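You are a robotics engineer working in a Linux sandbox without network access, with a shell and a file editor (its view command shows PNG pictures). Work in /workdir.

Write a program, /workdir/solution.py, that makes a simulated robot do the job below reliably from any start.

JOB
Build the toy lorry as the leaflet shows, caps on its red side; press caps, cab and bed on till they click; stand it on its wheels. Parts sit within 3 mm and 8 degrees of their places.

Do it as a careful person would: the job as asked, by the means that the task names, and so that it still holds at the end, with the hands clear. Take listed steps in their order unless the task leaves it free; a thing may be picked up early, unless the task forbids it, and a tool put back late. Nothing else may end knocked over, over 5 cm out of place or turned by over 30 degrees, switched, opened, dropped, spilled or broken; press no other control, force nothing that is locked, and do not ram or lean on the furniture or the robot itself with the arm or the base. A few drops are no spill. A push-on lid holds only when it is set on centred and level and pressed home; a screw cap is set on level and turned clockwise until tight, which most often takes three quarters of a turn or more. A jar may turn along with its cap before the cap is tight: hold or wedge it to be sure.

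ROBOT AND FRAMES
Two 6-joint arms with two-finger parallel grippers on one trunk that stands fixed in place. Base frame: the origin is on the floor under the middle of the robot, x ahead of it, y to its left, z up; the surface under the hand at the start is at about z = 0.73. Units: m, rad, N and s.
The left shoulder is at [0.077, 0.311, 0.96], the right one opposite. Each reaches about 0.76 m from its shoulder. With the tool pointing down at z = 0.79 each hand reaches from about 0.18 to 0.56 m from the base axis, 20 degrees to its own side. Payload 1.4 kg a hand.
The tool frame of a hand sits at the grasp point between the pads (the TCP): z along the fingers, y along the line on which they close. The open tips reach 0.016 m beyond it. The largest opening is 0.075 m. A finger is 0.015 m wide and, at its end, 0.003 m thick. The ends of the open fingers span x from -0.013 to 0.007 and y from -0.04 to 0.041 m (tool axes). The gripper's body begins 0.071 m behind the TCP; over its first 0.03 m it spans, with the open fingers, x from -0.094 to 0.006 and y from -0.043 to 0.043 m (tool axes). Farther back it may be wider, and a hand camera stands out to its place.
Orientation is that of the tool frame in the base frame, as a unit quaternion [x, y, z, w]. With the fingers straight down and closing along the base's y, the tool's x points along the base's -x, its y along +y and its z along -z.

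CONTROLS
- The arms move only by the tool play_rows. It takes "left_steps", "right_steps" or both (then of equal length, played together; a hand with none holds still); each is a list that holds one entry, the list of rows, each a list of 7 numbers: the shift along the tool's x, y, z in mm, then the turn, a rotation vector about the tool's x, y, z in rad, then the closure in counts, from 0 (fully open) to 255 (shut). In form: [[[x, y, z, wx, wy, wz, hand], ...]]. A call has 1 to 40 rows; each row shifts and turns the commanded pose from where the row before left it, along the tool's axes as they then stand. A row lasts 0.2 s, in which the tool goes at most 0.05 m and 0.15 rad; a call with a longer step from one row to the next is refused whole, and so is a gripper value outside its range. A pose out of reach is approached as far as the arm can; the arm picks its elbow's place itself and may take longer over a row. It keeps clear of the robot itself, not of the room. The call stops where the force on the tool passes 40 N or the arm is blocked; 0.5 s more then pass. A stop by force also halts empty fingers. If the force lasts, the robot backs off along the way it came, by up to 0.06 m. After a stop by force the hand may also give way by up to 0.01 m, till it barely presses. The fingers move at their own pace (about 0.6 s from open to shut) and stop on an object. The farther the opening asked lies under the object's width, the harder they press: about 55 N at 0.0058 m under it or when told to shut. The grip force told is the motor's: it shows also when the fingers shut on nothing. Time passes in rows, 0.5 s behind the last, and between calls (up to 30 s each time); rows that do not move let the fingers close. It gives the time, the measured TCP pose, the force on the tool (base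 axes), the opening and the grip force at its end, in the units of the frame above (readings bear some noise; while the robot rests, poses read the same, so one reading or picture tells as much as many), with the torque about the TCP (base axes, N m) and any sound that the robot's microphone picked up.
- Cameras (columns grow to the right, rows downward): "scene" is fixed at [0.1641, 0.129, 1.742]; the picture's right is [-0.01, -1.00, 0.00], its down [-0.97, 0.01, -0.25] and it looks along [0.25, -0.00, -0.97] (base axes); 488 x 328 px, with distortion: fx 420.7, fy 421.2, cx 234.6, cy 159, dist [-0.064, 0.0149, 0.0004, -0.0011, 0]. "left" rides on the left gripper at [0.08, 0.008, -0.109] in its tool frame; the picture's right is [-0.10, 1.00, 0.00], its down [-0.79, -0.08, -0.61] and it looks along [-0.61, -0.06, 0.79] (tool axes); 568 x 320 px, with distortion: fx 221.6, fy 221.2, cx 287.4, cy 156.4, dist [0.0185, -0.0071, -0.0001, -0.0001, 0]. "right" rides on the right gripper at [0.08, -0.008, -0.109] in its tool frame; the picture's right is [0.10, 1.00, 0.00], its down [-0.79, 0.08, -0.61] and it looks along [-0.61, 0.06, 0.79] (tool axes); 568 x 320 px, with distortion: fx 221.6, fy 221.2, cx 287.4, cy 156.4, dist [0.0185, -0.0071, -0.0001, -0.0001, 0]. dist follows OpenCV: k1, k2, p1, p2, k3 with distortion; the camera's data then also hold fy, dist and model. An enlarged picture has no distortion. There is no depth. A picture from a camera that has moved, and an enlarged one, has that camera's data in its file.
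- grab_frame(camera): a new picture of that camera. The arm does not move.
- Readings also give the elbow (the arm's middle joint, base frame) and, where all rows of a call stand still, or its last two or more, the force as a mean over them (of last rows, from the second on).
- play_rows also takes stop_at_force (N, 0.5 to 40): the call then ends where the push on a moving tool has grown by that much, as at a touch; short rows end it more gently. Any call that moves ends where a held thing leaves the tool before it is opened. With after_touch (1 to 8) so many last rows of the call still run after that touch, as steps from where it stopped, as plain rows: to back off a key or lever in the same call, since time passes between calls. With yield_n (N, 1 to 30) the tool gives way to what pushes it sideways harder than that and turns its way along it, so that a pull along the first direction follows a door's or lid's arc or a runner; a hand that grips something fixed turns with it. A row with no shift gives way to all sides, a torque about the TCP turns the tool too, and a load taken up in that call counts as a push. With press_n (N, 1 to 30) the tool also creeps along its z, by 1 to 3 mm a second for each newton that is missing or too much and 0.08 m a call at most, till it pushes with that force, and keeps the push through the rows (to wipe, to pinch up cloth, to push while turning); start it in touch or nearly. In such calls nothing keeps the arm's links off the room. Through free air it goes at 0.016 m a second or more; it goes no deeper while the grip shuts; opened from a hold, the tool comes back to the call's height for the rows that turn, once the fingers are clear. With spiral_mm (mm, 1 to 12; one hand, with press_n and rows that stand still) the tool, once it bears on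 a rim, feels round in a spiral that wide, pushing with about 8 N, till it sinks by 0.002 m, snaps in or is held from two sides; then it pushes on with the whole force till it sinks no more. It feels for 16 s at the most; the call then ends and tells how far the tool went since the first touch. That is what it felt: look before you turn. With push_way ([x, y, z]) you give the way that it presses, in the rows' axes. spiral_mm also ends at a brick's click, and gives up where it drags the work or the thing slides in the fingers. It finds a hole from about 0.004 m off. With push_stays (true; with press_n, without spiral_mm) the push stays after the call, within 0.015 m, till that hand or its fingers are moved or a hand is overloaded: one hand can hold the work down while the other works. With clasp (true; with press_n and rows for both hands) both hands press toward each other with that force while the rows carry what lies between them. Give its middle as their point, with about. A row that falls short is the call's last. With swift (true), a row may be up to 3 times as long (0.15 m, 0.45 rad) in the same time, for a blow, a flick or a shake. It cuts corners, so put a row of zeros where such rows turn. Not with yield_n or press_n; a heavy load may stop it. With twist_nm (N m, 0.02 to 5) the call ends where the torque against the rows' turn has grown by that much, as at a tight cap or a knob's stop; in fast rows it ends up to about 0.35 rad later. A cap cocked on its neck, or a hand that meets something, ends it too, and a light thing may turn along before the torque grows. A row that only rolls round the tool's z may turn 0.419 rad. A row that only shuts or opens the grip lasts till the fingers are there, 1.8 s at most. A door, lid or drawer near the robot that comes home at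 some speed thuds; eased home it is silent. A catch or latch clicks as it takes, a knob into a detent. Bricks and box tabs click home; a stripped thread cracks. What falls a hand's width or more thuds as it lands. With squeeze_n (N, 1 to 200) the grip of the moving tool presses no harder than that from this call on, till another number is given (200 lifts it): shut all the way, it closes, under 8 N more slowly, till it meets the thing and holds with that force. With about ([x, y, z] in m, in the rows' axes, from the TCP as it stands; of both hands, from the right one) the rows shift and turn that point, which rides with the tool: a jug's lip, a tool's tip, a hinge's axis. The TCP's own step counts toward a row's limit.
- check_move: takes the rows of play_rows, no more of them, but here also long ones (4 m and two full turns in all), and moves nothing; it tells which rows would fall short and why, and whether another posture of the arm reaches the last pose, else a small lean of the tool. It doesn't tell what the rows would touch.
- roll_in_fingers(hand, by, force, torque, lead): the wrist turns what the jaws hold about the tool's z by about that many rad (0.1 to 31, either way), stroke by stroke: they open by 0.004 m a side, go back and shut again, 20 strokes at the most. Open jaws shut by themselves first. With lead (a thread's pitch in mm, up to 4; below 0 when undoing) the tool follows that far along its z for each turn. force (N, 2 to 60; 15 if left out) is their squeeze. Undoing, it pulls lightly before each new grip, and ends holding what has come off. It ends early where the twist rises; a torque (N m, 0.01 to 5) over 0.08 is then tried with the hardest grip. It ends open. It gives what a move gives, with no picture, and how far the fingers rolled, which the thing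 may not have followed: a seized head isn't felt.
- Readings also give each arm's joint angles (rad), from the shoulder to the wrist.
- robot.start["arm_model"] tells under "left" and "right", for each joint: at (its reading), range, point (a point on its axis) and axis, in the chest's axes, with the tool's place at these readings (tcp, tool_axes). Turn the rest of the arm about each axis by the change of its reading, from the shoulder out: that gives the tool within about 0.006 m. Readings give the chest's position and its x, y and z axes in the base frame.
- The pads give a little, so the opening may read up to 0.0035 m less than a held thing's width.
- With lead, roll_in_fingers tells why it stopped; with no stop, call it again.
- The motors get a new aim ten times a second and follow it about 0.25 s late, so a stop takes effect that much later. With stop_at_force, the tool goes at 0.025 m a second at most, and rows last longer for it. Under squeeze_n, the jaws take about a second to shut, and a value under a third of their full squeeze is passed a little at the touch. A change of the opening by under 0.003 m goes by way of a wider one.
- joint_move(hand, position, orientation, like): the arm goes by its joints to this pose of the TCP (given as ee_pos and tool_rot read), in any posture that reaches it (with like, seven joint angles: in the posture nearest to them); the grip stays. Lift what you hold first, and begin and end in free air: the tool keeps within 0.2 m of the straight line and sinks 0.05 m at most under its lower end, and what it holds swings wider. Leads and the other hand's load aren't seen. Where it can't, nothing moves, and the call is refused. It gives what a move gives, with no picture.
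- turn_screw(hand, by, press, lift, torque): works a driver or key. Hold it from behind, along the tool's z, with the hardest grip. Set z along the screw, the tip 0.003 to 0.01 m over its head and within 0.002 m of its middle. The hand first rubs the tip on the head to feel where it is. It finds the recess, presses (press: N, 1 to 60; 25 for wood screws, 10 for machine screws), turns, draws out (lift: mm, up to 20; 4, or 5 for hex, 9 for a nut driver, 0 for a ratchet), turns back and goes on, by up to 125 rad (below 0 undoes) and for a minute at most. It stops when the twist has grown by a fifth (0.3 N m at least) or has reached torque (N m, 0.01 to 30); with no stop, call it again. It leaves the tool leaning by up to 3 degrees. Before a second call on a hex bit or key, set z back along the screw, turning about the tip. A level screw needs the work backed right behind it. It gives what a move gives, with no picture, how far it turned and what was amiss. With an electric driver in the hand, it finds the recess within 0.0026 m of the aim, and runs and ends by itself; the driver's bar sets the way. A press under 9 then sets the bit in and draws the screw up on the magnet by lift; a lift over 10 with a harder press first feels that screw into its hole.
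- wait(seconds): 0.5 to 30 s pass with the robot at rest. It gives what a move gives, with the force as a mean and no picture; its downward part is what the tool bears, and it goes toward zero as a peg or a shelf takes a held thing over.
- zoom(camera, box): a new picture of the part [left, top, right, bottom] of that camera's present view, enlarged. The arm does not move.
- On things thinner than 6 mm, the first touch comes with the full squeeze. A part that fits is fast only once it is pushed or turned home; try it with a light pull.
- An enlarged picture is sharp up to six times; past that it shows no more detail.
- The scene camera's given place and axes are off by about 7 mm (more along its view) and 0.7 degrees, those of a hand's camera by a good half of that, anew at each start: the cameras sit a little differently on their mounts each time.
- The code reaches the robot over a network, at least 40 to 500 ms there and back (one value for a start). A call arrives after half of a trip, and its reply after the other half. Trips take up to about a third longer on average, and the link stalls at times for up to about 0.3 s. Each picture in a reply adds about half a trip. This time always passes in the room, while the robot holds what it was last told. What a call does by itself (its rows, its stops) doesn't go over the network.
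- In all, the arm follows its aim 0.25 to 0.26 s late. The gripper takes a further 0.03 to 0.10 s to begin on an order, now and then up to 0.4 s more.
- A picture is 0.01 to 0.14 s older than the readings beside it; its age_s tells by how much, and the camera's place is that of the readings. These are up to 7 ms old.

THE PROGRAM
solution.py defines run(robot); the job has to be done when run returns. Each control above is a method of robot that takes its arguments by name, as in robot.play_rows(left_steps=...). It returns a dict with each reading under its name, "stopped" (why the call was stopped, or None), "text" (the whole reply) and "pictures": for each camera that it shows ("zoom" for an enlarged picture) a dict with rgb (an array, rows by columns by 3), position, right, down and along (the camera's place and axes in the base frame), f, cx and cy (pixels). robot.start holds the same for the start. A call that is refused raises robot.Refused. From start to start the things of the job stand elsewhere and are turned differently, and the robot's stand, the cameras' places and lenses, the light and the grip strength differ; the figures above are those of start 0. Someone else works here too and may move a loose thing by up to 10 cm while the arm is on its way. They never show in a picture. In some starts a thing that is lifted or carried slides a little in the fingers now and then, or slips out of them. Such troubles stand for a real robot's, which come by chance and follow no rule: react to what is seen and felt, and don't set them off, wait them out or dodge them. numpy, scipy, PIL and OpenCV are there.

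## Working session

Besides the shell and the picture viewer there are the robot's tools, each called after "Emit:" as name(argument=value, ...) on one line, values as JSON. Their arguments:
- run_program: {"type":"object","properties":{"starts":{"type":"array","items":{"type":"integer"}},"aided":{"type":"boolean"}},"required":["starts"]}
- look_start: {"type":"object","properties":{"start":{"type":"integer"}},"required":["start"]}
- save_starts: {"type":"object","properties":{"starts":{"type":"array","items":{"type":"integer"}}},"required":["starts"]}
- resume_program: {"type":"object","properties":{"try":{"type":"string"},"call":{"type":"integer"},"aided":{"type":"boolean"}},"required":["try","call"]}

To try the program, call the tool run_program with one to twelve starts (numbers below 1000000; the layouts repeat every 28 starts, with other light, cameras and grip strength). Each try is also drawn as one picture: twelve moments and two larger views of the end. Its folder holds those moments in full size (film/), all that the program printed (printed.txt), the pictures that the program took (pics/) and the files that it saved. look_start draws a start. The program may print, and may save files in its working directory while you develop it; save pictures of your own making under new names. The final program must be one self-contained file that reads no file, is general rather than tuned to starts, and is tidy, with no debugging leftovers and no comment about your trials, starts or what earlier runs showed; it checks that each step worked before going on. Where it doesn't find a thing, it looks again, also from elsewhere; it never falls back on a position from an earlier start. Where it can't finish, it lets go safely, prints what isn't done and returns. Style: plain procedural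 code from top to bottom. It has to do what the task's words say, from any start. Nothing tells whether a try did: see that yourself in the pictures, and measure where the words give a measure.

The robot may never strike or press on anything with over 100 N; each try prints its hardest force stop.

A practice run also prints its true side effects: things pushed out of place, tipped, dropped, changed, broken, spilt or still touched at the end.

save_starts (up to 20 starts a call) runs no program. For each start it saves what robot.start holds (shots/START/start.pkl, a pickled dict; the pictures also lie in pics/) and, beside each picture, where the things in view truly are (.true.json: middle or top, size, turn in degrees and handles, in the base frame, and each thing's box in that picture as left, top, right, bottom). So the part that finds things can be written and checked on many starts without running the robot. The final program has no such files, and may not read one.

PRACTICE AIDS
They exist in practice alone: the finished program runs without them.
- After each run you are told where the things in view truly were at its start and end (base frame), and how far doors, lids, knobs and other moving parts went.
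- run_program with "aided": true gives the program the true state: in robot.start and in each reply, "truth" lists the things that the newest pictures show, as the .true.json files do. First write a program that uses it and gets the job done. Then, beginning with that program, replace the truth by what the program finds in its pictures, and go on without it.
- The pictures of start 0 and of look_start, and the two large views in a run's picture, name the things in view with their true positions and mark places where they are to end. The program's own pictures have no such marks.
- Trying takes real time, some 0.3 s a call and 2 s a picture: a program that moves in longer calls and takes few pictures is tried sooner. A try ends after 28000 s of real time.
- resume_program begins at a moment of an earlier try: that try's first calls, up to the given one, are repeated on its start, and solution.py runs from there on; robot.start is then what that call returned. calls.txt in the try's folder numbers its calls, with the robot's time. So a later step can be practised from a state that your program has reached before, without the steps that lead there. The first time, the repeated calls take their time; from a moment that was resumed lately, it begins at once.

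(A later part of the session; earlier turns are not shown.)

```bash
cd /workdir && cat src/50_motion.py
```

```text
# ---------------------------------------------------------------- moving an arm
# The joints are soft: each trails its aim by its friction and its load, so aims are set relative to the readings.

STIFFNESS = np.array([80, 80, 80, 10, 10, 10])
IDLE_LAG, LAG_PER_LOAD = np.array([3.3, 3.6, 5, 4, 4.5, 4.6]) * 1e-3, np.array([0, 1.2, 1, 5.5, 4, 0]) * 1e-3
GIVE_PER_ROW = 0.013
SLOWING_DOWN = np.r_[0:16:4, 16:1000:10] * MM


def reading_pose(reply, hand):
    return pose(reply[hand + "_ee_pos"], Rotation.from_quat(reply[hand + "_tool_rot"]).as_matrix())


def listen(w, reply):
    w.heard += "".join(line for line in reply["text"].splitlines() if line.startswith("heard"))


def lose(w, thing, reason):
    """Gives up the attempt, for a thing has to be looked for again."""
    forget(w, thing)
    raise Setback(f"the {thing.kind} {reason}")


def take_readings(w, reply):
    for hand, arm in w.arms.items():
        note_joints(w, arm, joint_angles(hand, reading_pose(reply, hand)))
        arm.opening, arm.force = reply[hand + "_width"], np.array(reply[hand + "_contact_force"])
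        arm.joints = list(reply[hand + "_joint angles"])
    listen(w, reply)


def play(w, arm, aims):
    """Plays one row for each of these joint aims. A stop, or the loss of what the hand holds, is a setback."""
    aims = np.clip(aims, JOINT_LOW, JOINT_HIGH)
    for first in range(0, len(aims), 40):
        poses = [tool_pose(arm.hand, q) for q in [arm.aim, *aims[first:first + 40]]]
        steps = [inverse(a) @ b for a, b in zip(poses, poses[1:])]
        rows = [[*(step[:3, 3] / MM).tolist(), *rotation_vector(step[:3, :3]).tolist(), arm.closure] for step in steps]
        reply = w.robot.play_rows(**{arm.hand + "_steps": [rows]})
        take_readings(w, reply)
        arm.aim = aims[first:first + 40][-1]
        arm.adrift |= "out of reach" in reply["text"]
        if reply["stopped"]:
            arm.aim, arm.way, arm.load, arm.adrift = arm.q, np.zeros(6), 0, True
        for thing in children(w, arm):
            if arm.opening < 0.8 * arm.width - 2 * MM or "left the tool" in (reply["stopped"] or ""):
                w.rests[thing.kind] = all_rests(thing.kind)
                lose(w, thing, "has slipped out of the fingers")
        if reply["stopped"]:
            raise Setback(reply["stopped"])


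def reset_aim(w, arm):
    """After a stop the aim is known only roughly. In free air, this sets it anew."""
    T, q = tool_pose(arm.hand, arm.q), arm.q
    take_readings(w, w.robot.joint_move(hand=arm.hand, position=T[:3, 3].tolist(), like=arm.joints,
                                        orientation=Rotation.from_matrix(T[:3, :3]).as_quat().tolist()))
    arm.aim, arm.way, arm.load, arm.adrift = q, np.zeros(6), 0, False


def between(hand, a, b, stride):
    """Joint angles from after a up to b, so spaced that the tool goes at most stride from one to the next."""
    poses = [tool_pose(hand, q) for q in np.linspace(a, b, 7)]
    fastest = np.max([[norm(d[:3]), norm(d[3:])] for d in map(difference, poses[1:], poses)], 0)
    return list(np.linspace(a, b, 2 + int(6 * max(fastest / (stride, 0.13))))[1:])


def friction_lag(arm, q):
    return IDLE_LAG + LAG_PER_LOAD * abs(gravity_load(arm.hand, q))


def sag(arm, q, load):
    """How far the joints give under this weight at the pinch point."""
    heights = [apply(tool_pose(arm.hand, q + step), PINCH)[2] for step in np.eye(7, 6) * 1e-5]
    return load * (heights[6] - heights[:6]) / 1e-5 / STIFFNESS


def weight_held(w, arm):
    return sum(WEIGHT[member.kind] for thing in children(w, arm) for member in family(w, thing))


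def paced(arm, aims):
    """The aims after the first, with more rows where the joints' give changes fast, for it follows only slowly."""
    changes = abs(np.diff([give(arm, aim + arm.x[OFFSET]) for aim in aims], axis=0)).max(1)
    return [row for a, b, change in zip(aims, aims[1:], changes)
            for row in np.linspace(a, b, 2 + int(change / GIVE_PER_ROW))[1:]]


def follow(w, arm, places):
    """Leads the joint readings through these places."""
    aims, last = [arm.aim], arm.q
    lead = (arm.aim - arm.q + sag(arm, arm.q, arm.load)) / friction_lag(arm, arm.q)
    arm.load = weight_held(w, arm)
    for place in places:
        moves = abs(place - last) > 1e-3
        way = np.where(moves, np.sign(place - last), arm.way)
        kept = np.exp(-abs(place - last) / 0.3)
        lead = np.where(way == arm.way, kept * lead + (1 - kept) * way, 1.1 * way + 0.25 * lead)
        aim = place + lead * friction_lag(arm, place) - sag(arm, place, arm.load)
        aims += between(arm.hand, aims[-1], aim, 40 * MM)
        arm.way, last = way, np.where(moves, place, last)
    play(w, arm, paced(arm, aims))


def glide(w, arm, *goals):
    """Moves the tool along straight lines through these true poses, slowly as it comes to each."""
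    poses = []
    for start, goal in zip((where(arm),) + goals, goals):
        step = difference(goal, start)
        length = max(norm(step[:3]), 0.1 * norm(step[3:]), MM)
        poses += [nudged(start, step * (1 - left / length)) for left in SLOWING_DOWN[SLOWING_DOWN < length][::-1]]
    follow(w, arm, [reading_for(arm, joints_toward(arm, T)) for T in poses])


def push_down(w, arm, force):
    """Sets the joint aims so far beyond where the joints are that the hand pushes down with this force."""
    arm.way, arm.load = np.zeros(6), weight_held(w, arm)
    aim = arm.q + sag(arm, arm.q, force - arm.load)
    play(w, arm, between(arm.hand, arm.aim, aim, 10 * MM) + [aim])


def set_opening(w, arm, opening):
    closure = int(np.clip(round(255 * (1 - opening / FULL_OPENING)), 0, 255))
    if closure != arm.closure:
        arm.closure = closure
        play(w, arm, [arm.aim] * 2)
```

```bash
cd /workdir && cat src/80_handling.py
```

```text
# ---------------------------------------------------------------- taking and putting

SEARCH = np.array([0, 0, 1.5, -1.5, 3, -3]) * MM
PRESSES = (7, 11, 16, 22)
AXLE_TIPS_Z = TABLE_Z + JIG_TOP + AXLE_LENGTH
SEATED, ROLLED, SWAYED = spread(0.3, (0.5, 0.5, 0)), spread((4, 4, 0), (0, 0, 1)), spread(0, (0.4, 0.4, 0))


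def stand_off(w, arm, T):
    """Travels to the pose from which the hand goes in and to which it comes back, and looks round."""
    travel(w, arm, joints_toward(arm, T))
    arm.way_back = [T]
    look_round(w, arm)


def back_out(w, arm):
    glide(w, arm, *arm.way_back)
    arm.way_back = []


def need_room(arm, scene, T, opening):
    q = joints_toward(arm, T)
    if strain(arm, q) + crowding(scene, arm, q, hand_spheres(round(opening / MM))) == np.inf:
        raise Setback("the hand has no room to go in")


def come_in(w, arm, aim, about, height):
    """Brings the tool to this height over aim(), looks at about() and gives the things seen."""
    glide(w, arm, shifted(aim(), height * UP))
    return measure_all(w, picture(w, arm, about()))


def settle(w, arm, goal, tolerance):
    """Corrects the tool's pose until it is at the goal. The height counts half."""
    for _ in range(4):
        if norm(difference(goal, where(arm)) * (1, 1, 0.5, 0.03, 0.03, 0.04)) > tolerance:
            glide(w, arm, goal)


def take_hold(w, arm, thing, grip):
    """Shuts the fingers, which centre the thing and turn it square to them."""
    set_opening(w, arm, 0)
    if not 0.9 * grip.width - 2.5 * MM < arm.opening < grip.width + 2 * MM:
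        loosen(w, thing, lying_spread(thing.kind, where(thing)) / 10)
        raise Setback(f"the fingers missed the {thing.kind}")
    hand_over(w, thing, arm)
    loosen(w, thing, spread((0.3, 10, 0.3), (10, 0.7, 10)))
    bound = [1, 3, 5]
    weight = np.diag(spread(0.2, 0.3)[bound]**-2)
    miss = difference(inverse(grip.T), thing.T)[bound]
    learn(w, np.eye(len(w.P))[rows_of(w, thing)[bound]], weight, weight @ miss)
    arm.width = grip.width


def check_on(w, arm, thing, shown=False):
    """Looks closely at a thing that is to be taken. True once it has shown; it is lost if its place is empty."""
    if thing in w.things:
        view = picture(w, arm, corners_of(thing, where(thing)))
        if thing in measure_all(w, view):
            return True
        if (shown and thing.kind == "spacer") or not is_gone(w, view, thing, colour_masks(view)[thing.kind]):
            return shown
    lose(w, thing, "is not where it was")


def works_loose(w, arm):
    """Lifts the held thing by little steps till it is free. Where it binds, the arm goes slack and tries anew."""
    start, risen = where(arm), 0
    for _ in range(10):
        glide(w, arm, shifted(start, (risen + 7 * MM) * UP))
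        if height_above(arm, start) < risen + 2.5 * MM:
            push_down(w, arm, 0)
        risen = height_above(arm, start)
        if risen > 15 * MM:
            return True
    return False


def pick(w, arm, thing, grip):
    def aim():
        return where(thing) @ grip.entry

    call_on(w, arm)
    _, stance = plan_pick(arm, thing, grip, scene_at(w, arm, thing))
    arm.failed.append(stance.T)
    thing.T = thing.T @ stance.item
    clear, far = way_out(aim(), height_of(thing))
    lift = norm(clear)
    if base_of(w, thing) is w.jig and not children(w, thing):
        lift = AXLE_TIPS_Z - corners_of(thing, where(thing))[:, 2].min()
    set_opening(w, arm, grip.opening)
    stand_off(w, arm, shifted(aim(), far))
    shown = check_on(w, arm, thing)
    need_room(arm, scene_at(w, arm, thing), aim(), arm.opening)
    for step in [(clear + far) / 2, clear] if is_level(aim()) else [clear]:
        glide(w, arm, shifted(aim(), step))
        shown = check_on(w, arm, thing, shown)
    if not shown:
        lose(w, thing, "does not show under the fingers")
    arm.way_back.insert(0, shifted(aim(), clear))
    glide(w, arm, shifted(aim(), 5 * MM * clear / norm(clear)))
    for tolerance in (1.5 * MM, 2.2 * MM):
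        check_on(w, arm, thing, shown)
        settle(w, arm, aim(), tolerance)
    if norm(difference(aim(), where(arm))[:3]) > 7 * MM:
        arm.failed += 3 * [stance.T]
        raise Setback(f"the hand does not get to the {thing.kind}")
    parent = thing.parent
    take_hold(w, arm, thing, grip)
    raised = shifted(where(arm), (lift + 15 * MM) * UP)
    if parent is not w.table and not works_loose(w, arm):
        hand_over(w, thing, parent)
        raise Setback(f"the {thing.kind} binds")
    arm.failed.pop()
    arm.way_back = [raised]
    back_out(w, arm)
    measure_all(w, picture(w, arm, corners_of(thing, where(thing))))


def height_above(arm, T):
    return where(arm)[2, 3] - T[2, 3]


def has_clicked(w):
    return "snap" in w.heard or "click" in w.heard


def press_home(w, arm, home, rise):
    """Presses harder and harder until there is a click, as long as the part is neither on a rim nor beside its seat."""
    for force in PRESSES:
        if has_clicked(w):
            break
        push_down(w, arm, force)
        if not -3 * MM < height_above(arm, home) < rise - 3.5 * MM:
            break
    push_down(w, arm, 0)
    return has_clicked(w)


def need_lorry(w, arm, chassis):
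    """The lorry rolls easily: where it is along its length shows by the parts on its chassis."""
    view = picture(w, arm, surroundings(corners_of(chassis, where(chassis)), 30 * MM))
    if not any(thing.parent is chassis for thing in measure_all(w, view)):
        raise Setback("the lorry is not where it stood")


def enter(w, arm, aim, about, place):
    """Lowers the held part onto the axle or the pegs. If it bears on their ends, tries again close by."""
    for offset in SEARCH:
        if place.parent.kind == "chassis":
            glide(w, arm, shifted(aim(), place.hover * UP))
            need_lorry(w, arm, place.parent)
        for height in np.arange(place.rise + 22 * MM, place.hover, 28 * MM)[::-1]:
            come_in(w, arm, aim, about, height)
        seen = [thing for height in (11, 5) for thing in come_in(w, arm, aim, about, place.rise + height * MM)]
        if children(w, arm)[0] not in seen:
            continue
        sight = camera_pose(arm)[:3, 2] * (1, 1, 0)
        least_sure = 2 * where(w.jig)[:3, 0] if place.kind == "chassis" else sight / norm(sight)
        goal = shifted(aim(), offset * least_sure)
        settle(w, arm, shifted(goal, (place.rise + 4 * MM) * UP), 1.2 * MM)
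        glide(w, arm, *[shifted(goal, (place.rise - depth * MM) * UP) for depth in (-1, 10.5)])
        if place.clicks:
            is_on = press_home(w, arm, goal, place.rise)
        else:
            if height_above(arm, goal) < place.rise - 2.5 * MM:
                glide(w, arm, shifted(goal, (place.rise - 17 * MM) * UP))
            is_on = height_above(arm, goal) < place.rise - 7 * MM
        for thing in [place.parent] if place.parent.kind != "jig" else w.axles:
            loosen(w, thing, ROLLED if thing.kind == "chassis" else SWAYED)
        if is_on:
            return
    raise Setback(f"the {place.kind} does not go on")


def sweep(w, arm, aim, about, place):
    """Lowers the held chassis beside a far part, sweeps that along and lays the chassis down again."""
    thing = place.parent
    for height in (place.rise, 0):
        check_on(w, arm, thing)
        come_in(w, arm, aim, about, height)
    goal, way = aim(), sweep_from(where(children(w, arm)[0]), spot_under(thing))
    settle(w, arm, goal, 1.5 * MM)
    moved = way * (1 - SWEEP_GAP / SWEEP)
    thing.T = shifted(thing.T, moved)
    loosen(w, thing, lying_spread(thing.kind, thing.T) / 5)
    arm.way_back = [shifted(goal, moved + height * UP) for height in (0, place.hover)]
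    glide(w, arm, shifted(goal, way))
    back_out(w, arm)
    look_round(w, arm, surroundings(corners_of(thing, where(thing)), SWEEP))
    arm.failed.pop()
    free_hand(w)


def draw_from_under(w, arm, chassis):
    """The chassis, once let go, rides along on the lower finger. Draws that back until it is seen to have dropped."""
    for further in (0, 7 * MM, 7 * MM):
        arm.way_back = [T @ pose((0, 0, -further)) for T in arm.way_back]
        glide(w, arm, arm.way_back[0])
        if is_good(fit(w, picture(w, arm, corners_of(chassis, where(chassis))), chassis)):
            break


def put(w, arm, thing, place):
    def aim():
        return where(place.parent) @ stance.item @ inverse(thing.T)

    def about():
        return np.vstack([corners_of(thing, T) for T in (where(thing), where(place.parent) @ stance.item)])

    base, opening = base_of(w, place.parent), wide_enough(arm.width, RELEASE_OPENING)
    held = Record(T=inverse(thing.T), width=arm.width)
    _, stance = plan_put(arm, place, held, obstacles(w, arm, ROOM_TO_WORK, [base]), 12 * MM * (base is w.table))
    if stance is None:
        raise Setback(f"the {thing.kind} lies badly in the fingers")
    arm.failed.append(stance.T)
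    stand_off(w, arm, shifted(aim(), place.hover * UP))
    view = picture(w, arm, about())
    measure_all(w, view)
    if thing.kind == "bed" and place.clicks and len(w.rests["bed"]) > 1 and not shows_hollow(view, thing):
        thing.T = thing.T @ turned_over("bed")
        raise Setback("the bed is upside down")
    need_room(arm, obstacles(w, arm, ROOM_TO_WORK, [base]), shifted(aim(), stance.low * UP), opening)
    if base.kind in ROUND:
        return sweep(w, arm, aim, about, place)
    if base is w.table:
        for height in (22 * MM, 0):
            come_in(w, arm, aim, about, place.rise + height)
        glide(w, arm, shifted(aim(), -4 * MM * UP))
    else:
        w.heard, w.brought = "", stance.item
        enter(w, arm, aim, about, place)
        if not place.clicks:
            glide(w, arm, shifted(aim(), stance.low * UP))
    seat(w, thing, place.parent, stance.item, spread((4, 4, 0.3), (0.3, 0.3, 3)) if base is w.table else SEATED)
    push_down(w, arm, 0)
    rise = max(place.rise - stance.low, height_of(thing))
    arm.way_back = [shifted(where(arm), step) for step in way_out(where(arm), rise)]
    set_opening(w, arm, opening)
    if place.parent is w.jig:
        draw_from_under(w, arm, thing)
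    back_out(w, arm)
    arm.failed.pop()


def free_hand(w):
    """After a setback: takes the hand back out the way it came, and puts what it holds on the table.

    That is upright if the hand can, else on another face, else just as it hangs in the fingers."""
    arm = w.busy
    if arm.way_back:
        push_down(w, arm, 0)
        if not children(w, arm):
            set_opening(w, arm, wide_enough(arm.opening, RELEASE_OPENING))
        back_out(w, arm)
    for thing in children(w, arm):
        w.brought = None
        hanging = leaning((0, 0, 0), 0, 0) @ thing.T
        hanging[2, 3] -= load_spheres(w, thing, hanging)[:, 2].min()
        rests = [(10 * (1 - rest[2, 2]), rest) for rest in w.rests[thing.kind]] + [(2 * HARD, hanging)]
        spots = [(extra + cost, T) for extra, rest in rests for around in STOPS
                 for cost, T in free_spots(w, thing, [rest], around)]
        put(w, arm, thing, place_on_table(w, thing, spots))
```

```bash
cd /workdir && cat src/90_run.py
```

```text
# ---------------------------------------------------------------- the steps of the leaflet

ATTEMPTS, MOST_MOVES = 8, 6


def carry_out(w, move):
    pick(w, move.arm, move.thing, move.grip)
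    put(w, move.arm, move.thing, move.place)


def move_nearer(w, thing):
    """The next move that makes a part easier to take when the stack is built. None if there is no need or no way."""
    later = functools.partial(cost_when_built, w, thing)
    is_far = distance_from_arms(spot_under(thing)) > REACH
    if later() < EASY and not is_far:
        return None
    move = next_move(w, [thing], functools.partial(plan_stop, w, thing, later))
    if is_far and move.cost > EASY / 2:
        chassis = find(w, "chassis")[0]
        sweeping = plan_route(w, [chassis], place_for_sweeping(w, chassis, thing), [])
        move = sweeping if sweeping.cost < np.inf else move
    return move if move.cost < np.inf else None


def bring_near(w):
    """Parts that are out of reach, or will be as the stack grows, are first laid where they are easy to take."""
    for kind, count in PARTS.items():
        search(w, kind, count)
    parts = loose(w, "wheel") + loose(w, "spacer") + loose(w, "cap")
    for thing in sorted(parts, key=lambda thing: distance_from_arms(spot_under(thing))):
        for _ in range(MOST_MOVES):
            if thing not in w.things:
                raise Setback(f"a {thing.kind} is not where it was")
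            move = is_sure(thing) and move_nearer(w, thing)
            if not move:
                break
            carry_out(w, move)


def parts_left(w, kind):
    return PARTS[kind] - sum(thing.kind == kind and thing.parent is not w.table for thing in w.things)


def turns_up_loose(w, kind):
    """Whether more parts of the kind lie on the table than should be left."""
    search(w, kind, parts_left(w, kind) + 1)
    return sum(map(is_sure, loose(w, kind))) > parts_left(w, kind)


def part_at(w, place):
    """The part that is where one was last brought to this place, or near there. None if there is none."""
    if w.brought is None:
        return None
    there = [thing for thing in children(w, place.parent)
             if thing.kind == place.kind and norm(thing.T[:3, 3] - w.brought[:3, 3]) < 30 * MM]
    thing = there[0] if there else add_thing(w, place.kind, place.parent, w.brought, SEATED)
    if place.clicks and has_clicked(w):
        measure_all(w, picture(w, w.busy, corners_of(thing, where(thing))))
        return thing
    for doubt in (spread(0, 0), spread((7, 7, 10), (4, 4, 0))):
        loosen(w, thing, doubt)
        if look_for(w, thing):
            return thing
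    if there:
        seat(w, thing, place.parent, w.brought, SEATED)
        if not turns_up_loose(w, place.kind):
            return thing
    drop_thing(w, thing)
    w.brought = None
    return None


def fit_part(w, place):
    """Brings a part to the place, with such moves before as that takes, and checks that it is home."""
    if w.setbacks > 1:
        w.rests[place.kind] = all_rests(place.kind)
    for _ in range(MOST_MOVES):
        there = part_at(w, place)
        if there and (has_clicked(w) if place.clicks else norm(there.T[:3, 3] - w.brought[:3, 3]) < 3.5 * MM):
            return
        things = [there] if there else find(w, place.kind)
        move = next_move(w, things, functools.partial(plan_route, w, things, place))
        if move.cost == np.inf:
            for thing in loose(w, place.kind):
                thing.seen = 0
            search(w, place.kind, parts_left(w, place.kind))
            raise Setback(f"no hand can bring a {place.kind} to its place")
        carry_out(w, move)
    raise Setback(f"the {place.kind} does not get home")


def fit_on_axle(w, kind, number, height):
    fit_part(w, place_on_axle(kind, w.axles[number], height))


def fit_chassis(w, height):
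    fit_part(w, place_for_chassis(w.jig, height))
    w.stacked = w.brought


def model_lorry(w, chassis):
    """From now on the wheels and caps go with the chassis, which hangs in the play of their bores when it stands."""
    for thing in [thing for thing in w.things if thing.kind in ROUND or thing.parent is chassis]:
        if thing in w.things:
            drop_thing(w, thing)
    play = spread((0.4, 1.2, 0.3 if is_standing(w, chassis) else 3), (1.5, 0, 1.5))
    for kind, T in ON_AXLES:
        add_thing(w, kind, chassis, T, play)
    for kind in w.on_deck:
        add_thing(w, kind, chassis, ON_DECK[kind], SEATED)
    w.rests["chassis"] = all_rests("lorry")
    w.sought = [kind for kind in ON_DECK if kind not in w.on_deck]


def is_standing(w, chassis):
    return chassis.parent is w.table and chassis.T[2, 2] > 0.98


def shows_as_lorry(w, chassis):
    """Whether the chassis shows where it should be, and a wheel with it."""
    model_lorry(w, chassis)
    return look_for(w, chassis) and any(part.seen for part in children(w, chassis) if part.kind == "wheel")


def find_lorry(w):
    """The lorry's chassis: where it was last known to be, else on the jig, else somewhere on the table."""
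    known = [thing for thing in w.things if thing.kind == "chassis" and (children(w, thing) or thing.parent is w.jig)]
    if known and children(w, known[0]) and not w.setbacks:
        return known[0]
    if not known and w.stacked is not None:
        known = [add_thing(w, "chassis", w.jig, w.stacked, spread(1, 0.5))]
    for chassis in known:
        if shows_as_lorry(w, chassis):
            return chassis
        forget(w, chassis)
    kind = LORRIES[len(w.on_deck)]
    w.sought, w.rests[kind], w.last_seen[kind] = [kind, "bed"], all_rests(kind), w.last_seen["chassis"]
    chassis = max(find(w, kind), key=lambda thing: thing.seen)
    chassis.kind, chassis.shapes = "chassis", SHAPES["chassis"]
    if not shows_as_lorry(w, chassis):
        lose(w, chassis, "does not show between its wheels")
    return chassis


def stand_lorry(w):
    """Stands the lorry on its wheels, if it isn't, where the cab and the bed are easy to bring. Gives its chassis."""
    def cost_of_deck():
        return sum(min(plan_move(w, thing, place_on_deck(kind, chassis)).cost, HARD) / 4
                   for kind in ON_DECK for thing in loose(w, kind)[:1])

    chassis = find_lorry(w)
    for _ in range(MOST_MOVES):
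        if is_standing(w, chassis):
            w.stacked = None
            return chassis
        move = next_move(w, [chassis], functools.partial(plan_stop, w, chassis, cost_of_deck))
        if move.cost == np.inf:
            break
        carry_out(w, move)
        if move.thing is chassis and not shows_as_lorry(w, chassis):
            lose(w, chassis, "is not where it was put")
    raise Setback("no hand can stand the lorry up")


def fit_on_deck(w, kind):
    fit_part(w, place_on_deck(kind, stand_lorry(w)))
    w.on_deck.append(kind)


def clear_hands(w):
    for arm in w.arms.values():
        park(w, arm)


def leaflet_steps():
    steps = [("find the jig and the parts", survey), ("bring the far parts near", bring_near)]
    for layer, (kind, height) in enumerate(STACK, 1):
        if kind == "chassis":
            steps.append(("put the chassis on the axles", fit_chassis, height * MM))
        else:
            steps += [(f"put a {kind} on axle {number + 1} (layer {layer})", fit_on_axle, kind, number, height * MM)
                      for number in (0, 1)]
    steps.append(("stand the lorry on its wheels", stand_lorry))
    return steps + [(f"press the {kind} on", fit_on_deck, kind) for kind in ON_DECK]


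def persist(w, step, *details):
    """Does a step. After a setback it frees the hand and tries again."""
    w.brought, w.heard = None, ""
    for arm in w.arms.values():
        arm.failed = []
    for w.setbacks in range(ATTEMPTS):
        try:
            free_hand(w)
            step(w, *details)
            return True
        except Exception as trouble:
            print(f"Setback: {trouble}.")
    return False


def new_world(robot):
    w = Record(robot=robot, things=[], arms={}, heard="", stacked=None, on_deck=[], last_seen={}, sought=list(PARTS),
               rests={kind: [resting(kind)] for kind in [*PARTS, "jig", *LORRIES]})
    at_rest = robot.wait(seconds=2)
    for number, hand in enumerate(HANDS):
        lens, tool = robot.grab_frame(camera=hand)["pictures"][hand], reading_pose(at_rest, hand)
        q = joint_angles(hand, tool)
        w.busy = w.arms[hand] = Record(
            kind="arm", hand=hand, x=np.zeros(PER_ARM), rows=PER_ARM * number + np.arange(PER_ARM), q=q, aim=q,
            way=np.zeros(6), load=0, adrift=False, way_back=[], closure=0, lens=lens, gains=np.ones(3),
            mount=inverse(tool) @ picture_pose(lens))
    start_filter(w)
    take_readings(w, at_rest)
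    w.table = add_thing(w, "table", None, pose((0, 0, TABLE_Z)), spread(0, 0))
    add_thing(w, "stand", None, np.eye(4), spread(0, 0))
    return w


def run(robot):
    w, steps = new_world(robot), leaflet_steps()
    while steps and persist(w, *steps[0][1:]):
        steps.pop(0)
    if not persist(w, clear_hands):
        steps.append(("take the hands clear",))
    if steps:
        print("Not done: " + "; ".join(step[0] for step in steps) + ".")
    else:
        print("The lorry is built and stands on its wheels.")
```

```bash
cd /workdir && cat src/55_room.py src/60_looking.py
```

```text
# ---------------------------------------------------------------- keeping clear of things
# The arm and its load are spheres (x, y, z, radius); all else is boxes with rounded upright edges.

PARKED = np.array([0.6, 0.0, 1.6, 1.3, 0.0, 0.0])
LINK_RADII = np.array([48, 37, 37, 37, 42, 49, 50]) * MM
ROOM_TO_TRAVEL, ROOM_TO_WORK, ROOM_TO_TOUCH = 22 * MM, 12 * MM, 2.5 * MM


@functools.lru_cache(None)
def hand_spheres(opening_mm):
    depths, backs, thicknesses = np.array(FINGER[::-1]).T
    spheres = []
    for z in (14.6, 10, 5, 0, -6, -12, -19, -27, -36, -46, -58):
        back, r = np.interp(z, depths, backs), np.interp(z, depths, thicknesses) / 2
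        spheres += [(x, side * (opening_mm / 2 + r), z, r) for side in (-1, 1)
                    for x in np.linspace(7 - r, back + r, 3 if z > 0 else 6)]
    spheres += [(x, y, -84, 15) for x in np.linspace(-82, -6, 6) for y in np.linspace(-32, 32, 5)]
    spheres += [(-44, 0, z, 38) for z in (-115, -140)] + [(89, y, -121, 15) for y in (-8, 8)]
    spheres += [(x, 0, -140 + 0.2 * x, 16) for x in (0, 20, 40, 60)]
    return np.array(spheres) * MM


def load_spheres(w, thing, T):
    """Points on a thing, and on all that sits on it, were it at the pose T."""
    spheres = []
    for member in family(w, thing):
        for s in member.shapes:
            grid = itertools.product(*[np.linspace(-h, h, 2 + int(h / (10 * MM))) for h in s.half])
            points = s.points[::1 + len(s.points) // 24] if s.is_round else s.middle + np.array(list(grid))
            spheres += list(apply(T @ inverse(where(thing)) @ where(member), points))
    return np.pad(spheres, ((0, 0), (0, 1)))


def tool_spheres(w, arm):
    loads = [load_spheres(w, thing, thing.T) for thing in children(w, arm)]
    return np.vstack([hand_spheres(round(arm.opening / MM))] + loads)


def arm_spheres(arm, q, on_tool):
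    _, elbow, end, wrist, tool = arm_chain(arm.hand, q)
    centres = np.r_[np.linspace(elbow, end, 6), [wrist[:3, 3]], apply(tool, on_tool[:, :3])] + arm.x[SHIFT]
    return np.c_[centres, np.r_[LINK_RADII, on_tool[:, 3]]]


def obstacles(w, arm, room, near=(), without=()):
    """All that the arm can hit and the room to leave around it; the things in `near` need hardly any."""
    skipped = [member for thing in children(w, arm) + list(without) for member in family(w, thing)]
    touched = [member for thing in near if thing is not w.table for member in family(w, thing)]
    boxes = [(pose((0, 0, TABLE_Z - 1)), (2, 2, 1), 0, ROOM_TO_TOUCH if near else room)]
    for thing in w.things:
        needed = ROOM_TO_TOUCH if thing in touched else room + (15 * MM if thing.kind == "leaflet" else 0)
        boxes += [(where(thing) @ pose(s.middle), s.half, s.half[0] * s.is_round, needed)
                  for s in thing.shapes if s.is_solid and thing not in skipped]
    for other in w.arms.values():
        if other is not arm and not near:
            bulk = np.array([(-44, 0, -80, 85), (0, 0, -10, 45), (80, 0, -121, 35)]) * MM
            boxes += [(pose(s[:3]), s[[3, 3, 3]], s[3], room) for s in arm_spheres(other, true_joints(other), bulk)]
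    poses, halves, corners, rooms = (np.array(column, float) for column in zip(*boxes))
    return Record(poses=poses, halves=halves[:, None], corners=corners[:, None], rooms=rooms)


def freedom(scene, spheres):
    """For each obstacle, the gap to the nearest sphere as a share of the room it should have."""
    out = abs((spheres[:, :3] - scene.poses[:, None, :3, 3]) @ scene.poses[:, :3, :3]) - scene.halves
    x, y, z = out[..., 0] + scene.corners, out[..., 1] + scene.corners, out[..., 2]
    side = np.hypot(np.maximum(x, 0), np.maximum(y, 0)) + np.minimum(np.maximum(x, y), 0) - scene.corners
    gaps = np.hypot(np.maximum(side, 0), np.maximum(z, 0)) + np.minimum(np.maximum(side, z), 0)
    return (gaps - spheres[:, 3]).min(1) / scene.rooms


def ways_out(arm, q):
    """Lists of joint angles that lead from q up into free air."""
    T = tool_at(arm, q)
    inward = -turn_z(q[0])[:, 0]
    steps = [0.05 * UP, 0.1 * UP, 0.06 * UP + 0.05 * inward, -0.06 * T[:3, 2], 0.12 * UP + 0.1 * inward]
    raised = [np.clip(joints_toward(arm, shifted(T, step)), JOINT_LOW + 0.04, JOINT_HIGH - 0.04) for step in steps]
    tucked = np.r_[q[0], PARKED[1:3], np.clip(q[1:4].sum() - PARKED[1:3].sum(), -1.3, 1.3), q[4:]]
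    return [[]] + [[r] for r in raised] + [[r, tucked] for r in raised[:4]]


def travel(w, arm, goal):
    """Takes the arm through free air to these true joint angles, by the shortest route that leaves room."""
    scene, on_tool, start = obstacles(w, arm, ROOM_TO_TRAVEL), tool_spheres(w, arm), true_joints(arm)
    ends = [(tool_at(arm, q)[:3, 3], freedom(scene, arm_spheres(arm, q, on_tool))) for q in (start, goal)]

    @functools.lru_cache(None)
    def lack(a, b):
        worst = 0
        for q in between(arm.hand, np.array(a), np.array(b), 20 * MM):
            tool = tool_at(arm, q)[:3, 3]
            wanted = np.min([free - 0.1 + norm(tool - place) / 0.2 for place, free in ends], 0)
            worst = max(worst, (np.minimum(wanted, 1) - freedom(scene, arm_spheres(arm, q, on_tool))).max())
            if worst > 0.7:
                return np.inf
        return worst

    routes = [[start] + out + back[::-1] + [goal] for out in ways_out(arm, start) for back in ways_out(arm, goal)]
    _, route = cheapest([(norm(np.diff(route, axis=0)).sum(), route) for route in routes],
                        lambda route: 20 * max(lack(tuple(a), tuple(b)) for a, b in zip(route, route[1:])))
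    if route is None:
        raise Setback(f"the {arm.hand} arm finds no free way")
    follow(w, arm, [reading_for(arm, q) for q in np.repeat(route, 2, axis=0)[2:-1]])
    if arm.adrift:
        reset_aim(w, arm)


def cheapest(options, further):
    """The lowest total cost and its item, among (cost, item) pairs whose further cost takes time to work out."""
    best = (np.inf, None)
    for cost, item in sorted(options, key=lambda option: option[0]):
        if cost >= best[0]:
            break
        cost += further(item)
        if cost < best[0]:
            best = (cost, item)
    return best


def park(w, arm):
    goal = PARKED * [OUTWARD[arm.hand], 1, 1, 1, 1, 1]
    if norm(true_joints(arm) - goal) > 0.2:
        travel(w, arm, goal)


# ---------------------------------------------------------------- finding things

PLAINEST_FIRST = ("wheel", "jig", *LORRIES, "cab", "bed", "chassis", "axle", "cap", "spacer")


def picture_pose(shot):
    return pose(shot["position"], Rotation.from_matrix(np.c_[shot["right"], shot["down"], shot["along"]]).as_matrix())


def picture(w, arm, about=None):
    """A view from the arm's camera, enlarged on the given points."""
    size = np.array(arm.lens["rgb"].shape[1::-1], float)
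    corner, span = np.zeros(2), size
    if about is not None:
        seen = apply(inverse(camera_pose(arm)), about)
        uv = seen[:, :2] / np.maximum(seen[:, 2:], 0.01) * arm.lens["f"] + (arm.lens["cx"], arm.lens["cy"])
        low, high = np.clip(uv.min(0), 0, size), np.clip(uv.max(0), 0, size)
        span = size * np.clip(max((high - low + 24) / size), 0.2, 1)
        corner = np.clip((low + high - span) / 2, 0, size - span)
    box = np.r_[corner, np.minimum(corner + span, size)].round(1).tolist()
    reply = w.robot.zoom(camera=arm.hand, box=box)
    listen(w, reply)
    shot = reply["pictures"]["zoom"]
    note_joints(w, arm, joint_angles(arm.hand, picture_pose(shot) @ inverse(arm.mount)))
    return Record(arm=arm, q=arm.q, rgb=(shot["rgb"] * arm.gains).astype(np.float32), f=shot["f"],
                  centre=np.array([shot["cx"], shot["cy"]]) - 0.5, opening=arm.opening)


def balance_colours(w, arm, views):
    """Takes the camera's colour cast out of these views and all later ones: the table's middle is grey."""
    spots = np.array(list(itertools.product(np.arange(0.33, 0.58, 0.01), np.arange(-0.2, 0.2, 0.01), [TABLE_Z])))
    samples = []
    for view in views:
        note_joints(w, arm, view.q)
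        uv = pixels(view, apply(inverse(camera_pose(arm)), spots))
        columns, rows = uv[in_view(view, uv, 4)].astype(int).T
        samples += list(view.rgb[rows, columns][~covered_by(view, [])[rows, columns]] + 1)
    gains = 1 / np.median(samples / np.mean(samples, 1, keepdims=True), 0)
    arm.gains = arm.gains * gains
    for view in views:
        view.rgb *= gains


def best_fit(w, view, thing, starts, reach=None):
    """The best of the fits from several starting poses, fitted once more."""
    fits = [found for found in (fit(w, view, thing, start, reach) for start in starts) if found]
    return fit(w, view, thing, max(fits, key=lambda found: found.merit).pose, 4) if fits else None


def find_fingertips(w, view):
    """Learns from a view of the open fingers how the camera sits on the hand."""
    tips = add_thing(w, "fingertips", view.arm, np.eye(4), spread(0.3, 0.2))
    tips.shapes = [finger_slab(slices, side, view.opening, tone)
                   for side in (-1, 1) for slices, tone in ((FINGER[:3], "dark"), (FINGER[2:5], None))]
    along = camera_pose(view.arm)[:3, 2]
    found = best_fit(w, view, tips, [shifted(where(tips), depth * MM * along) for depth in range(-21, 22, 7)], 45)
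    good = found is not None and found.support > 0.7
    if good:
        accept(w, tips, found)
    drop_thing(w, tips)
    return good


def colour_masks(view):
    rgb = cv2.GaussianBlur(view.rgb, (0, 0), 0.6)
    red, yellow, level = tone_of("red", rgb), tone_of("yellow", rgb), rgb.mean(2)
    around = cv2.medianBlur(np.clip(level, 0, 255).astype(np.uint8), 41)
    wood = (red > 0.045) & (yellow > 0.02) & (yellow < 0.3)
    pale = cv2.blur(yellow - red, (3, 3)) > 0.04
    dark = level < 0.5 * np.median(level)
    masks = {"wheel": yellow > 0.3, "cab": red + yellow < -0.14, "bed": yellow > 0.3, "chassis": wood & pale & ~dark,
             "jig": wood & ~pale & (red < 0.22), "cap": red > 0.22, "spacer": (level < 0.62 * around) & (red < 0.12)}
    any_part = masks["wheel"] | masks["cab"] | masks["chassis"] | masks["cap"] | dark
    lorry = cv2.morphologyEx(any_part.astype(np.uint8), cv2.MORPH_CLOSE, np.ones((3, 3))) > 0
    return {**masks, **dict.fromkeys(LORRIES, lorry)}


def hull_in_picture(view, points):
    return cv2.convexHull(pixels(view, points).astype(np.float32))


def covered_by(view, things):
    """The pixels that these things and the hand itself take up."""
    mask = np.zeros(view.rgb.shape[:2], np.uint8)
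    to_camera = inverse(camera_pose(view.arm))
    for T, shapes in [(where(view.arm), gripper_shapes(view.opening))] + [(where(t), t.shapes) for t in things]:
        for points in (apply(to_camera @ T, s.points) for s in shapes):
            if points[:, 2].min() > 0.005:
                cv2.fillConvexPoly(mask, np.rint(hull_in_picture(view, points)).astype(np.int32), 1)
    return cv2.dilate(mask, np.ones((5, 5))) > 0


def coloured_points(kind):
    """The corners of that part of a thing which shows in its colour mask."""
    return np.vstack([s.points for s in SHAPES[kind][kind == "wheel":] if s.tone])


def guesses(view, kind, blob, rest):
    """The poses at which a part that rests so would look most like the blob, a convex hull in the picture."""
    def under_middle(hull):
        m = cv2.moments(hull)
        return on_level(view, (m["m10"] / m["m00"], m["m01"] / m["m00"]), level) * (1, 1, 0)

    to_camera, area = inverse(camera_pose(view.arm)), cv2.contourArea(blob)
    points, found = coloured_points(kind), []
    level = apply(rest, points)[:, 2].mean() + TABLE_Z
    middle = under_middle(blob)
    for yaw in [0] if kind in ROUND and abs(rest[2, 2]) > 0.9 else np.arange(0, 360, 10) * DEG:
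        T = pose(middle + TABLE_Z * UP, turn_z(yaw)) @ rest
        if apply(to_camera @ T, points)[:, 2].min() < 0.02:
            break
        hull = hull_in_picture(view, apply(to_camera @ T, points))
        if not 0.3 < area / cv2.contourArea(hull) < 3:
            break
        T = shifted(T, middle - under_middle(hull))
        hull = hull_in_picture(view, apply(to_camera @ T, points))
        shared = cv2.intersectConvexConvex(hull, blob)[0]
        found.append((shared / (area + cv2.contourArea(hull) - shared), T))
    return [T for overlap, T in sorted(found, key=lambda guess: -guess[0])[:4] if overlap > 0.5]


def blobs(w, view, mask, farthest):
    """Convex hulls of the patches in the mask that may be something on the open table."""
    to_camera = inverse(camera_pose(view.arm))
    screens = [s.planes @ inverse(to_camera @ where(t)) for t in w.things if t.kind in ("stand", "leaflet")
               for s in t.shapes if s.planes is not None]
    grey = abs(tone_of("wood", view.rgb)) < 0.07
    for contour in cv2.findContours(mask.astype(np.uint8), cv2.RETR_EXTERNAL, cv2.CHAIN_APPROX_SIMPLE)[0]:
        corners = contour.reshape(-1, 1, 2) + np.array([(-0.5, 0), (0.5, 0), (0, -0.5), (0, 0.5)])
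        hull = cv2.convexHull(corners.reshape(-1, 2).astype(np.float32))
        x, y, wide, high = cv2.boundingRect(contour)
        place = on_level(view, [(x + wide / 2, y + high / 2)], TABLE_Z)
        sight = place[0] - camera_pose(view.arm)[:3, 3]
        if (7 < cv2.contourArea(hull) < 1.8 * mask[y:y + high, x:x + wide].sum()
                and place[0, 0] > 0.1 and norm(place[0, :2]) < farthest and -sight[2] > 0.3 * norm(sight)
                and grey[max(y - 8, 0):y + high + 8, max(x - 8, 0):x + wide + 8].mean() > 0.15
                and not any(crossed(apply(to_camera, place), planes)[0] for planes in screens)):
            yield hull


def is_good(found, support=0.65):
    return found is not None and found.support > support and found.surprise < 5


def measure(w, view, thing):
    """Fits a known thing where it should be. True if it is there."""
    found = fit(w, view, thing)
    if found is None or (found.share < 0.3 and (thing.kind not in ("chassis", "axle") or found.count < 16)):
        return False
    if not is_good(found):
        found = fit(w, view, thing, found.pose, 5) or found
    is_held, is_small = thing.parent.kind == "arm", thing.kind in ("spacer", "cap")
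    if thing.kind == "chassis" and thing.parent.kind != "jig" and 0.5 < found.support < 0.93:
        found = after_shove(w, view, thing, found)
    if is_held and (found.support < (0.55 if is_small else 0.85) or found.surprise > 3):
        found = after_slide(w, view, thing, found, 2 if is_small else 10)
    elif found.support > 0.8 and found.surprise > 4:
        found = after_nudge(w, view, thing, found)
    if thing.kind in HAS_FRONT and thing.parent is w.table and not children(w, thing):
        found = facing_right_way(w, view, thing, found)
    if not is_good(found, 0.55 if is_held else 0.65):
        return False
    accept(w, thing, found)
    return True


def after_shove(w, view, thing, found):
    """Tries whether a long thing is farther off along its length than a fit reaches, and gives the fit that holds."""
    before = w.P.copy()
    loosen(w, thing, spread((25, 0, 0), 0), thing.T[:3, :3])
    shoved = best_fit(w, view, thing, [found.pose @ pose((x * MM, 0, 0)) for x in range(-42, 43, 7)], 10)
    if is_good(shoved, max(found.support + 0.05, 0.8)) and shoved.agreeing > found.agreeing + 5:
        return shoved
    w.P = before
    return found


def after_slide(w, view, thing, found, degrees):
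    """Tries whether a held thing has slid in the fingers, and gives the fit that holds."""
    before = w.P.copy()
    loosen(w, thing, spread((4, 0.3, 4), (1, degrees, 1)))
    slid = best_fit(w, view, thing, [where(thing) @ pose(R=turn_y(a * degrees * DEG)) for a in (0, -0.8, 0.8)])
    if is_good(slid) and (found.surprise > 3 or slid.support > found.support + 0.1):
        return slid
    w.P = before
    return found


def after_nudge(w, view, thing, found):
    """Tries whether a thing that shows beside its place was nudged, or the arm is off; gives the fit that holds."""
    before, rows, base = w.P.copy(), view.arm.rows[PASSING], base_of(w, thing)
    w.P[rows, rows] += (2 * PASSING_SPREAD)**2
    if base.kind != "jig" and base.parent is w.table:
        loosen(w, base, lying_spread(base.kind, base.T) / 10)
    again = fit(w, view, thing, found.pose, 4)
    if is_good(again, 0.8):
        return again
    w.P = before
    return found


def stripe_seen(view, T):
    """Above zero where the red stripe shows on a chassis at the pose T, below zero where it should but doesn't."""
    M = inverse(camera_pose(view.arm)) @ T
    points = apply(M, [(x, -CHASSIS_WIDTH / 2, AXLE_HEIGHT) for x in np.linspace(-35 * MM, 35 * MM, 15)])
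    high = 12 * MM * view.f * (M[:3, 1] @ points[7]) / norm(points[7])**2
    if high < 2.5 or points[:, 2].min() < 0.01:
        return 0
    uv = pixels(view, points)
    rgb = colours(view, uv[None])[0]
    return np.sign(tone_of("red", rgb) - 0.2)[in_view(view, uv, 2) & (tone_of("wood", rgb) > 0.12)].sum()


def shows_hollow(view, bed):
    """Whether the bed's upper face is its open one, where the rim stands out from what is inside it."""
    pairs = np.array([[(x, side * y, 28) for y in (25, 19)] for x in range(-40, 41, 5) for side in (-1, 1)]) * MM
    uv = pixels(view, apply(inverse(camera_pose(view.arm)) @ where(bed), pairs))
    light = tone_of("light", colours(view, uv))[np.all(in_view(view, uv, 2), 1)]
    return len(light) < 10 or np.percentile(abs(np.diff(light)), 70) > 0.12


def facing_right_way(w, view, thing, found):
    """Weighs which end is the front, turns the thing round if it is the other one, and gives the fit that holds."""
    half_turn = pose(R=turn_z(np.pi))
    thing.T = thing.T @ half_turn
    other = fit(w, view, thing, found.pose @ half_turn, 5)
    if other and (is_good(found) or is_good(other)):
        stripe = stripe_seen(view, found.pose) - stripe_seen(view, other.pose)
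        thing.direction += stripe if thing.kind == "chassis" else found.merit - other.merit
    if thing.direction < 0:
        thing.direction = -thing.direction
        return other
    thing.T = thing.T @ half_turn
    return found


def share_in_view(w, view, thing):
    return outline(view, thing, inverse(camera_pose(view.arm)) @ where(thing), solids_in_view(w, view, thing))[3]


def is_gone(w, view, thing, mask):
    """Whether the thing's place is in plain view and shows hardly any of its colour."""
    if share_in_view(w, view, thing) < 0.7:
        return False
    M = inverse(camera_pose(view.arm)) @ where(thing)
    hull = hull_in_picture(view, apply(M, coloured_points(thing.kind)))
    place = cv2.fillConvexPoly(np.zeros(mask.shape, np.uint8), np.rint(hull).astype(np.int32), 1)
    near = cv2.dilate(place, np.ones((7, 7))) > 0
    return place.sum() > 25 and mask[near].sum() < 0.2 * place.sum()


def explain(w, view, thing, blob):
    """Lays the thing where it explains the blob best, upright unless another rest does better, and gives the fit."""
    def laid_at(start, reach):
        T = inverse(where(w.table)) @ start
        seat(w, thing, w.table, T, lying_spread(thing.kind, T))
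        return fit(w, view, thing, start, reach)

    starts = [start for rest in w.rests[thing.kind] for start in guesses(view, thing.kind, blob, rest)]
    fits = [(found, start) for start in starts if (found := laid_at(start, 8))]
    if not fits:
        return None
    found, start = max(fits, key=lambda fitted: fitted[0].merit - 0.1 * fitted[0].count * (fitted[1][2, 2] < 0.9))
    return laid_at(nudged(start, difference(found.pose, start) * (lying_spread(thing.kind, start) > 10 * MM)), 4)


def take_in(w, view, kind, blob, unseen):
    """Fits a part to a blob: a known one that may be there, or else a new one. Gives the thing, or None."""
    thing = add_thing(w, kind, w.table, np.eye(4), spread(0, 0))
    found = explain(w, view, thing, blob)
    if not is_good(found, 0.72) or found.share < 0.6 or (kind == "spacer" and found.contrast < 0.55):
        drop_thing(w, thing)
        return None
    thing.shapes = []
    for known in [other for other in loose(w, kind) if other in unseen]:
        apart = norm(found.pose[:2, 3] - where(known)[:2, 3])
        again = fit(w, view, known, pose(found.pose[:3, 3], where(known)[:3, :3]), 8) if apart < 0.06 else None
        if is_good(again, max(found.support - 0.1, 0.65)):
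            accept(w, known, again)
            drop_thing(w, thing)
            return known
        if apart < WIDTH[kind] and not children(w, known):
            thing.seen = known.seen
            drop_thing(w, known)
    thing.shapes = SHAPES[kind]
    found = fit(w, view, thing, found.pose, 4) or found
    accept(w, thing, found)
    return thing


def measure_all(w, view):
    """Measures the known things in a view, the held and the plainest first, and gives those that are there."""
    note_joints(w, view.arm, view.q)
    things = [thing for kind in PLAINEST_FIRST for thing in w.things if thing.kind == kind]
    return [thing for thing in sorted(things, key=lambda t: t.parent is not view.arm) if measure(w, view, thing)]


def notice(w, view, kinds, farthest=0.92):
    """Measures the known things in a view and takes in the parts of these kinds that no known thing explains.

    A part that may have tumbled counts as explained only if it fits well."""
    seen = [t for t in measure_all(w, view) if t.support > 0.85 or len(w.rests.get(t.kind, [])) < 2]
    unseen = [t for t in children(w, w.table) if t.kind in PLAINEST_FIRST and t not in seen and not children(w, t)]
    masks = colour_masks(view)
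    for kind in kinds:
        present = [t for t in w.things if t.kind in PLAINEST_FIRST and t not in unseen]
        for blob in blobs(w, view, masks[kind] & ~covered_by(view, present), farthest):
            thing = take_in(w, view, kind, blob, unseen)
            unseen = [other for other in unseen if other is not thing]
    for thing in unseen:
        if thing.kind != "jig" and thing in w.things and is_gone(w, view, thing, masks[thing.kind]):
            thing.missed += 1
            if thing.missed >= min(thing.seen, 2):
                forget(w, thing)


def find_leaflet(w, views):
    """The leaflet stands behind the jig: tries its light sheet at all places there."""
    edges = [(x, 0, 0, 1) for x in range(-200, 201, 25)] + [(side * 210, y, -side, 0) for side in (-1, 1)
                                                           for y in range(20, 200, 25)]
    pairs = np.array([[(x + k * dx, y + k * dy, 0) for k in (9, -9)] for x, y, dx, dy in edges]) * MM
    behind = where(w.jig) @ pose(R=turn_z(0 if where(w.jig)[:2, 1] @ where(w.jig)[:2, 3] > 0 else np.pi))
    places = [behind @ pose((x * MM, y * MM, 0), turn_z(yaw * DEG) @ turn_x(LEAFLET_SLOPE))
              for x in range(-240, 241, 15) for y in range(40, 280, 8) for yaw in range(-15, 16, 3)]
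    points = np.array([apply(T, pairs) for T in places], np.float32)
    score = np.zeros(len(places))
    for view in views:
        note_joints(w, view.arm, view.q)
        light = np.where(covered_by(view, []), np.nan, tone_of("light", view.rgb)).astype(np.float32)
        seen = apply(inverse(camera_pose(view.arm)).astype(np.float32), points).reshape(len(places), -1, 3)
        uv = np.where(seen[..., 2:] > 0.02, pixels(view, seen), -9).astype(np.float32)
        level = cv2.remap(light, uv, None, cv2.INTER_NEAREST, borderValue=np.nan)
        score += np.nansum(np.clip(level[:, ::2] - level[:, 1::2], -0.15, 0.15), 1)
    add_thing(w, "leaflet", w.table, inverse(where(w.table)) @ places[score.argmax()], spread(0, 0))


def read_survey(w, views):
    """Finds the big parts first, which shows where the jig and the leaflet are, and then all the rest."""
    for view in views:
        notice(w, view, ("wheel", "cab", "bed", "chassis", "jig"), farthest=0.75)
    jigs = sorted(loose(w, "jig"), key=lambda thing: thing.seen)
    if not jigs:
        return False
    w.jig = jigs.pop()
    for thing in jigs:
        drop_thing(w, thing)
    w.axles = [add_thing(w, "axle", w.jig, pose((x, 0, JIG_TOP)), spread((0.3, 0.3, 0.1), (0.2, 0.2, 0)))
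               for x in (-AXLE_X, AXLE_X)]
    find_leaflet(w, views)
    for view in views:
        notice(w, view, w.sought)
    return True
```

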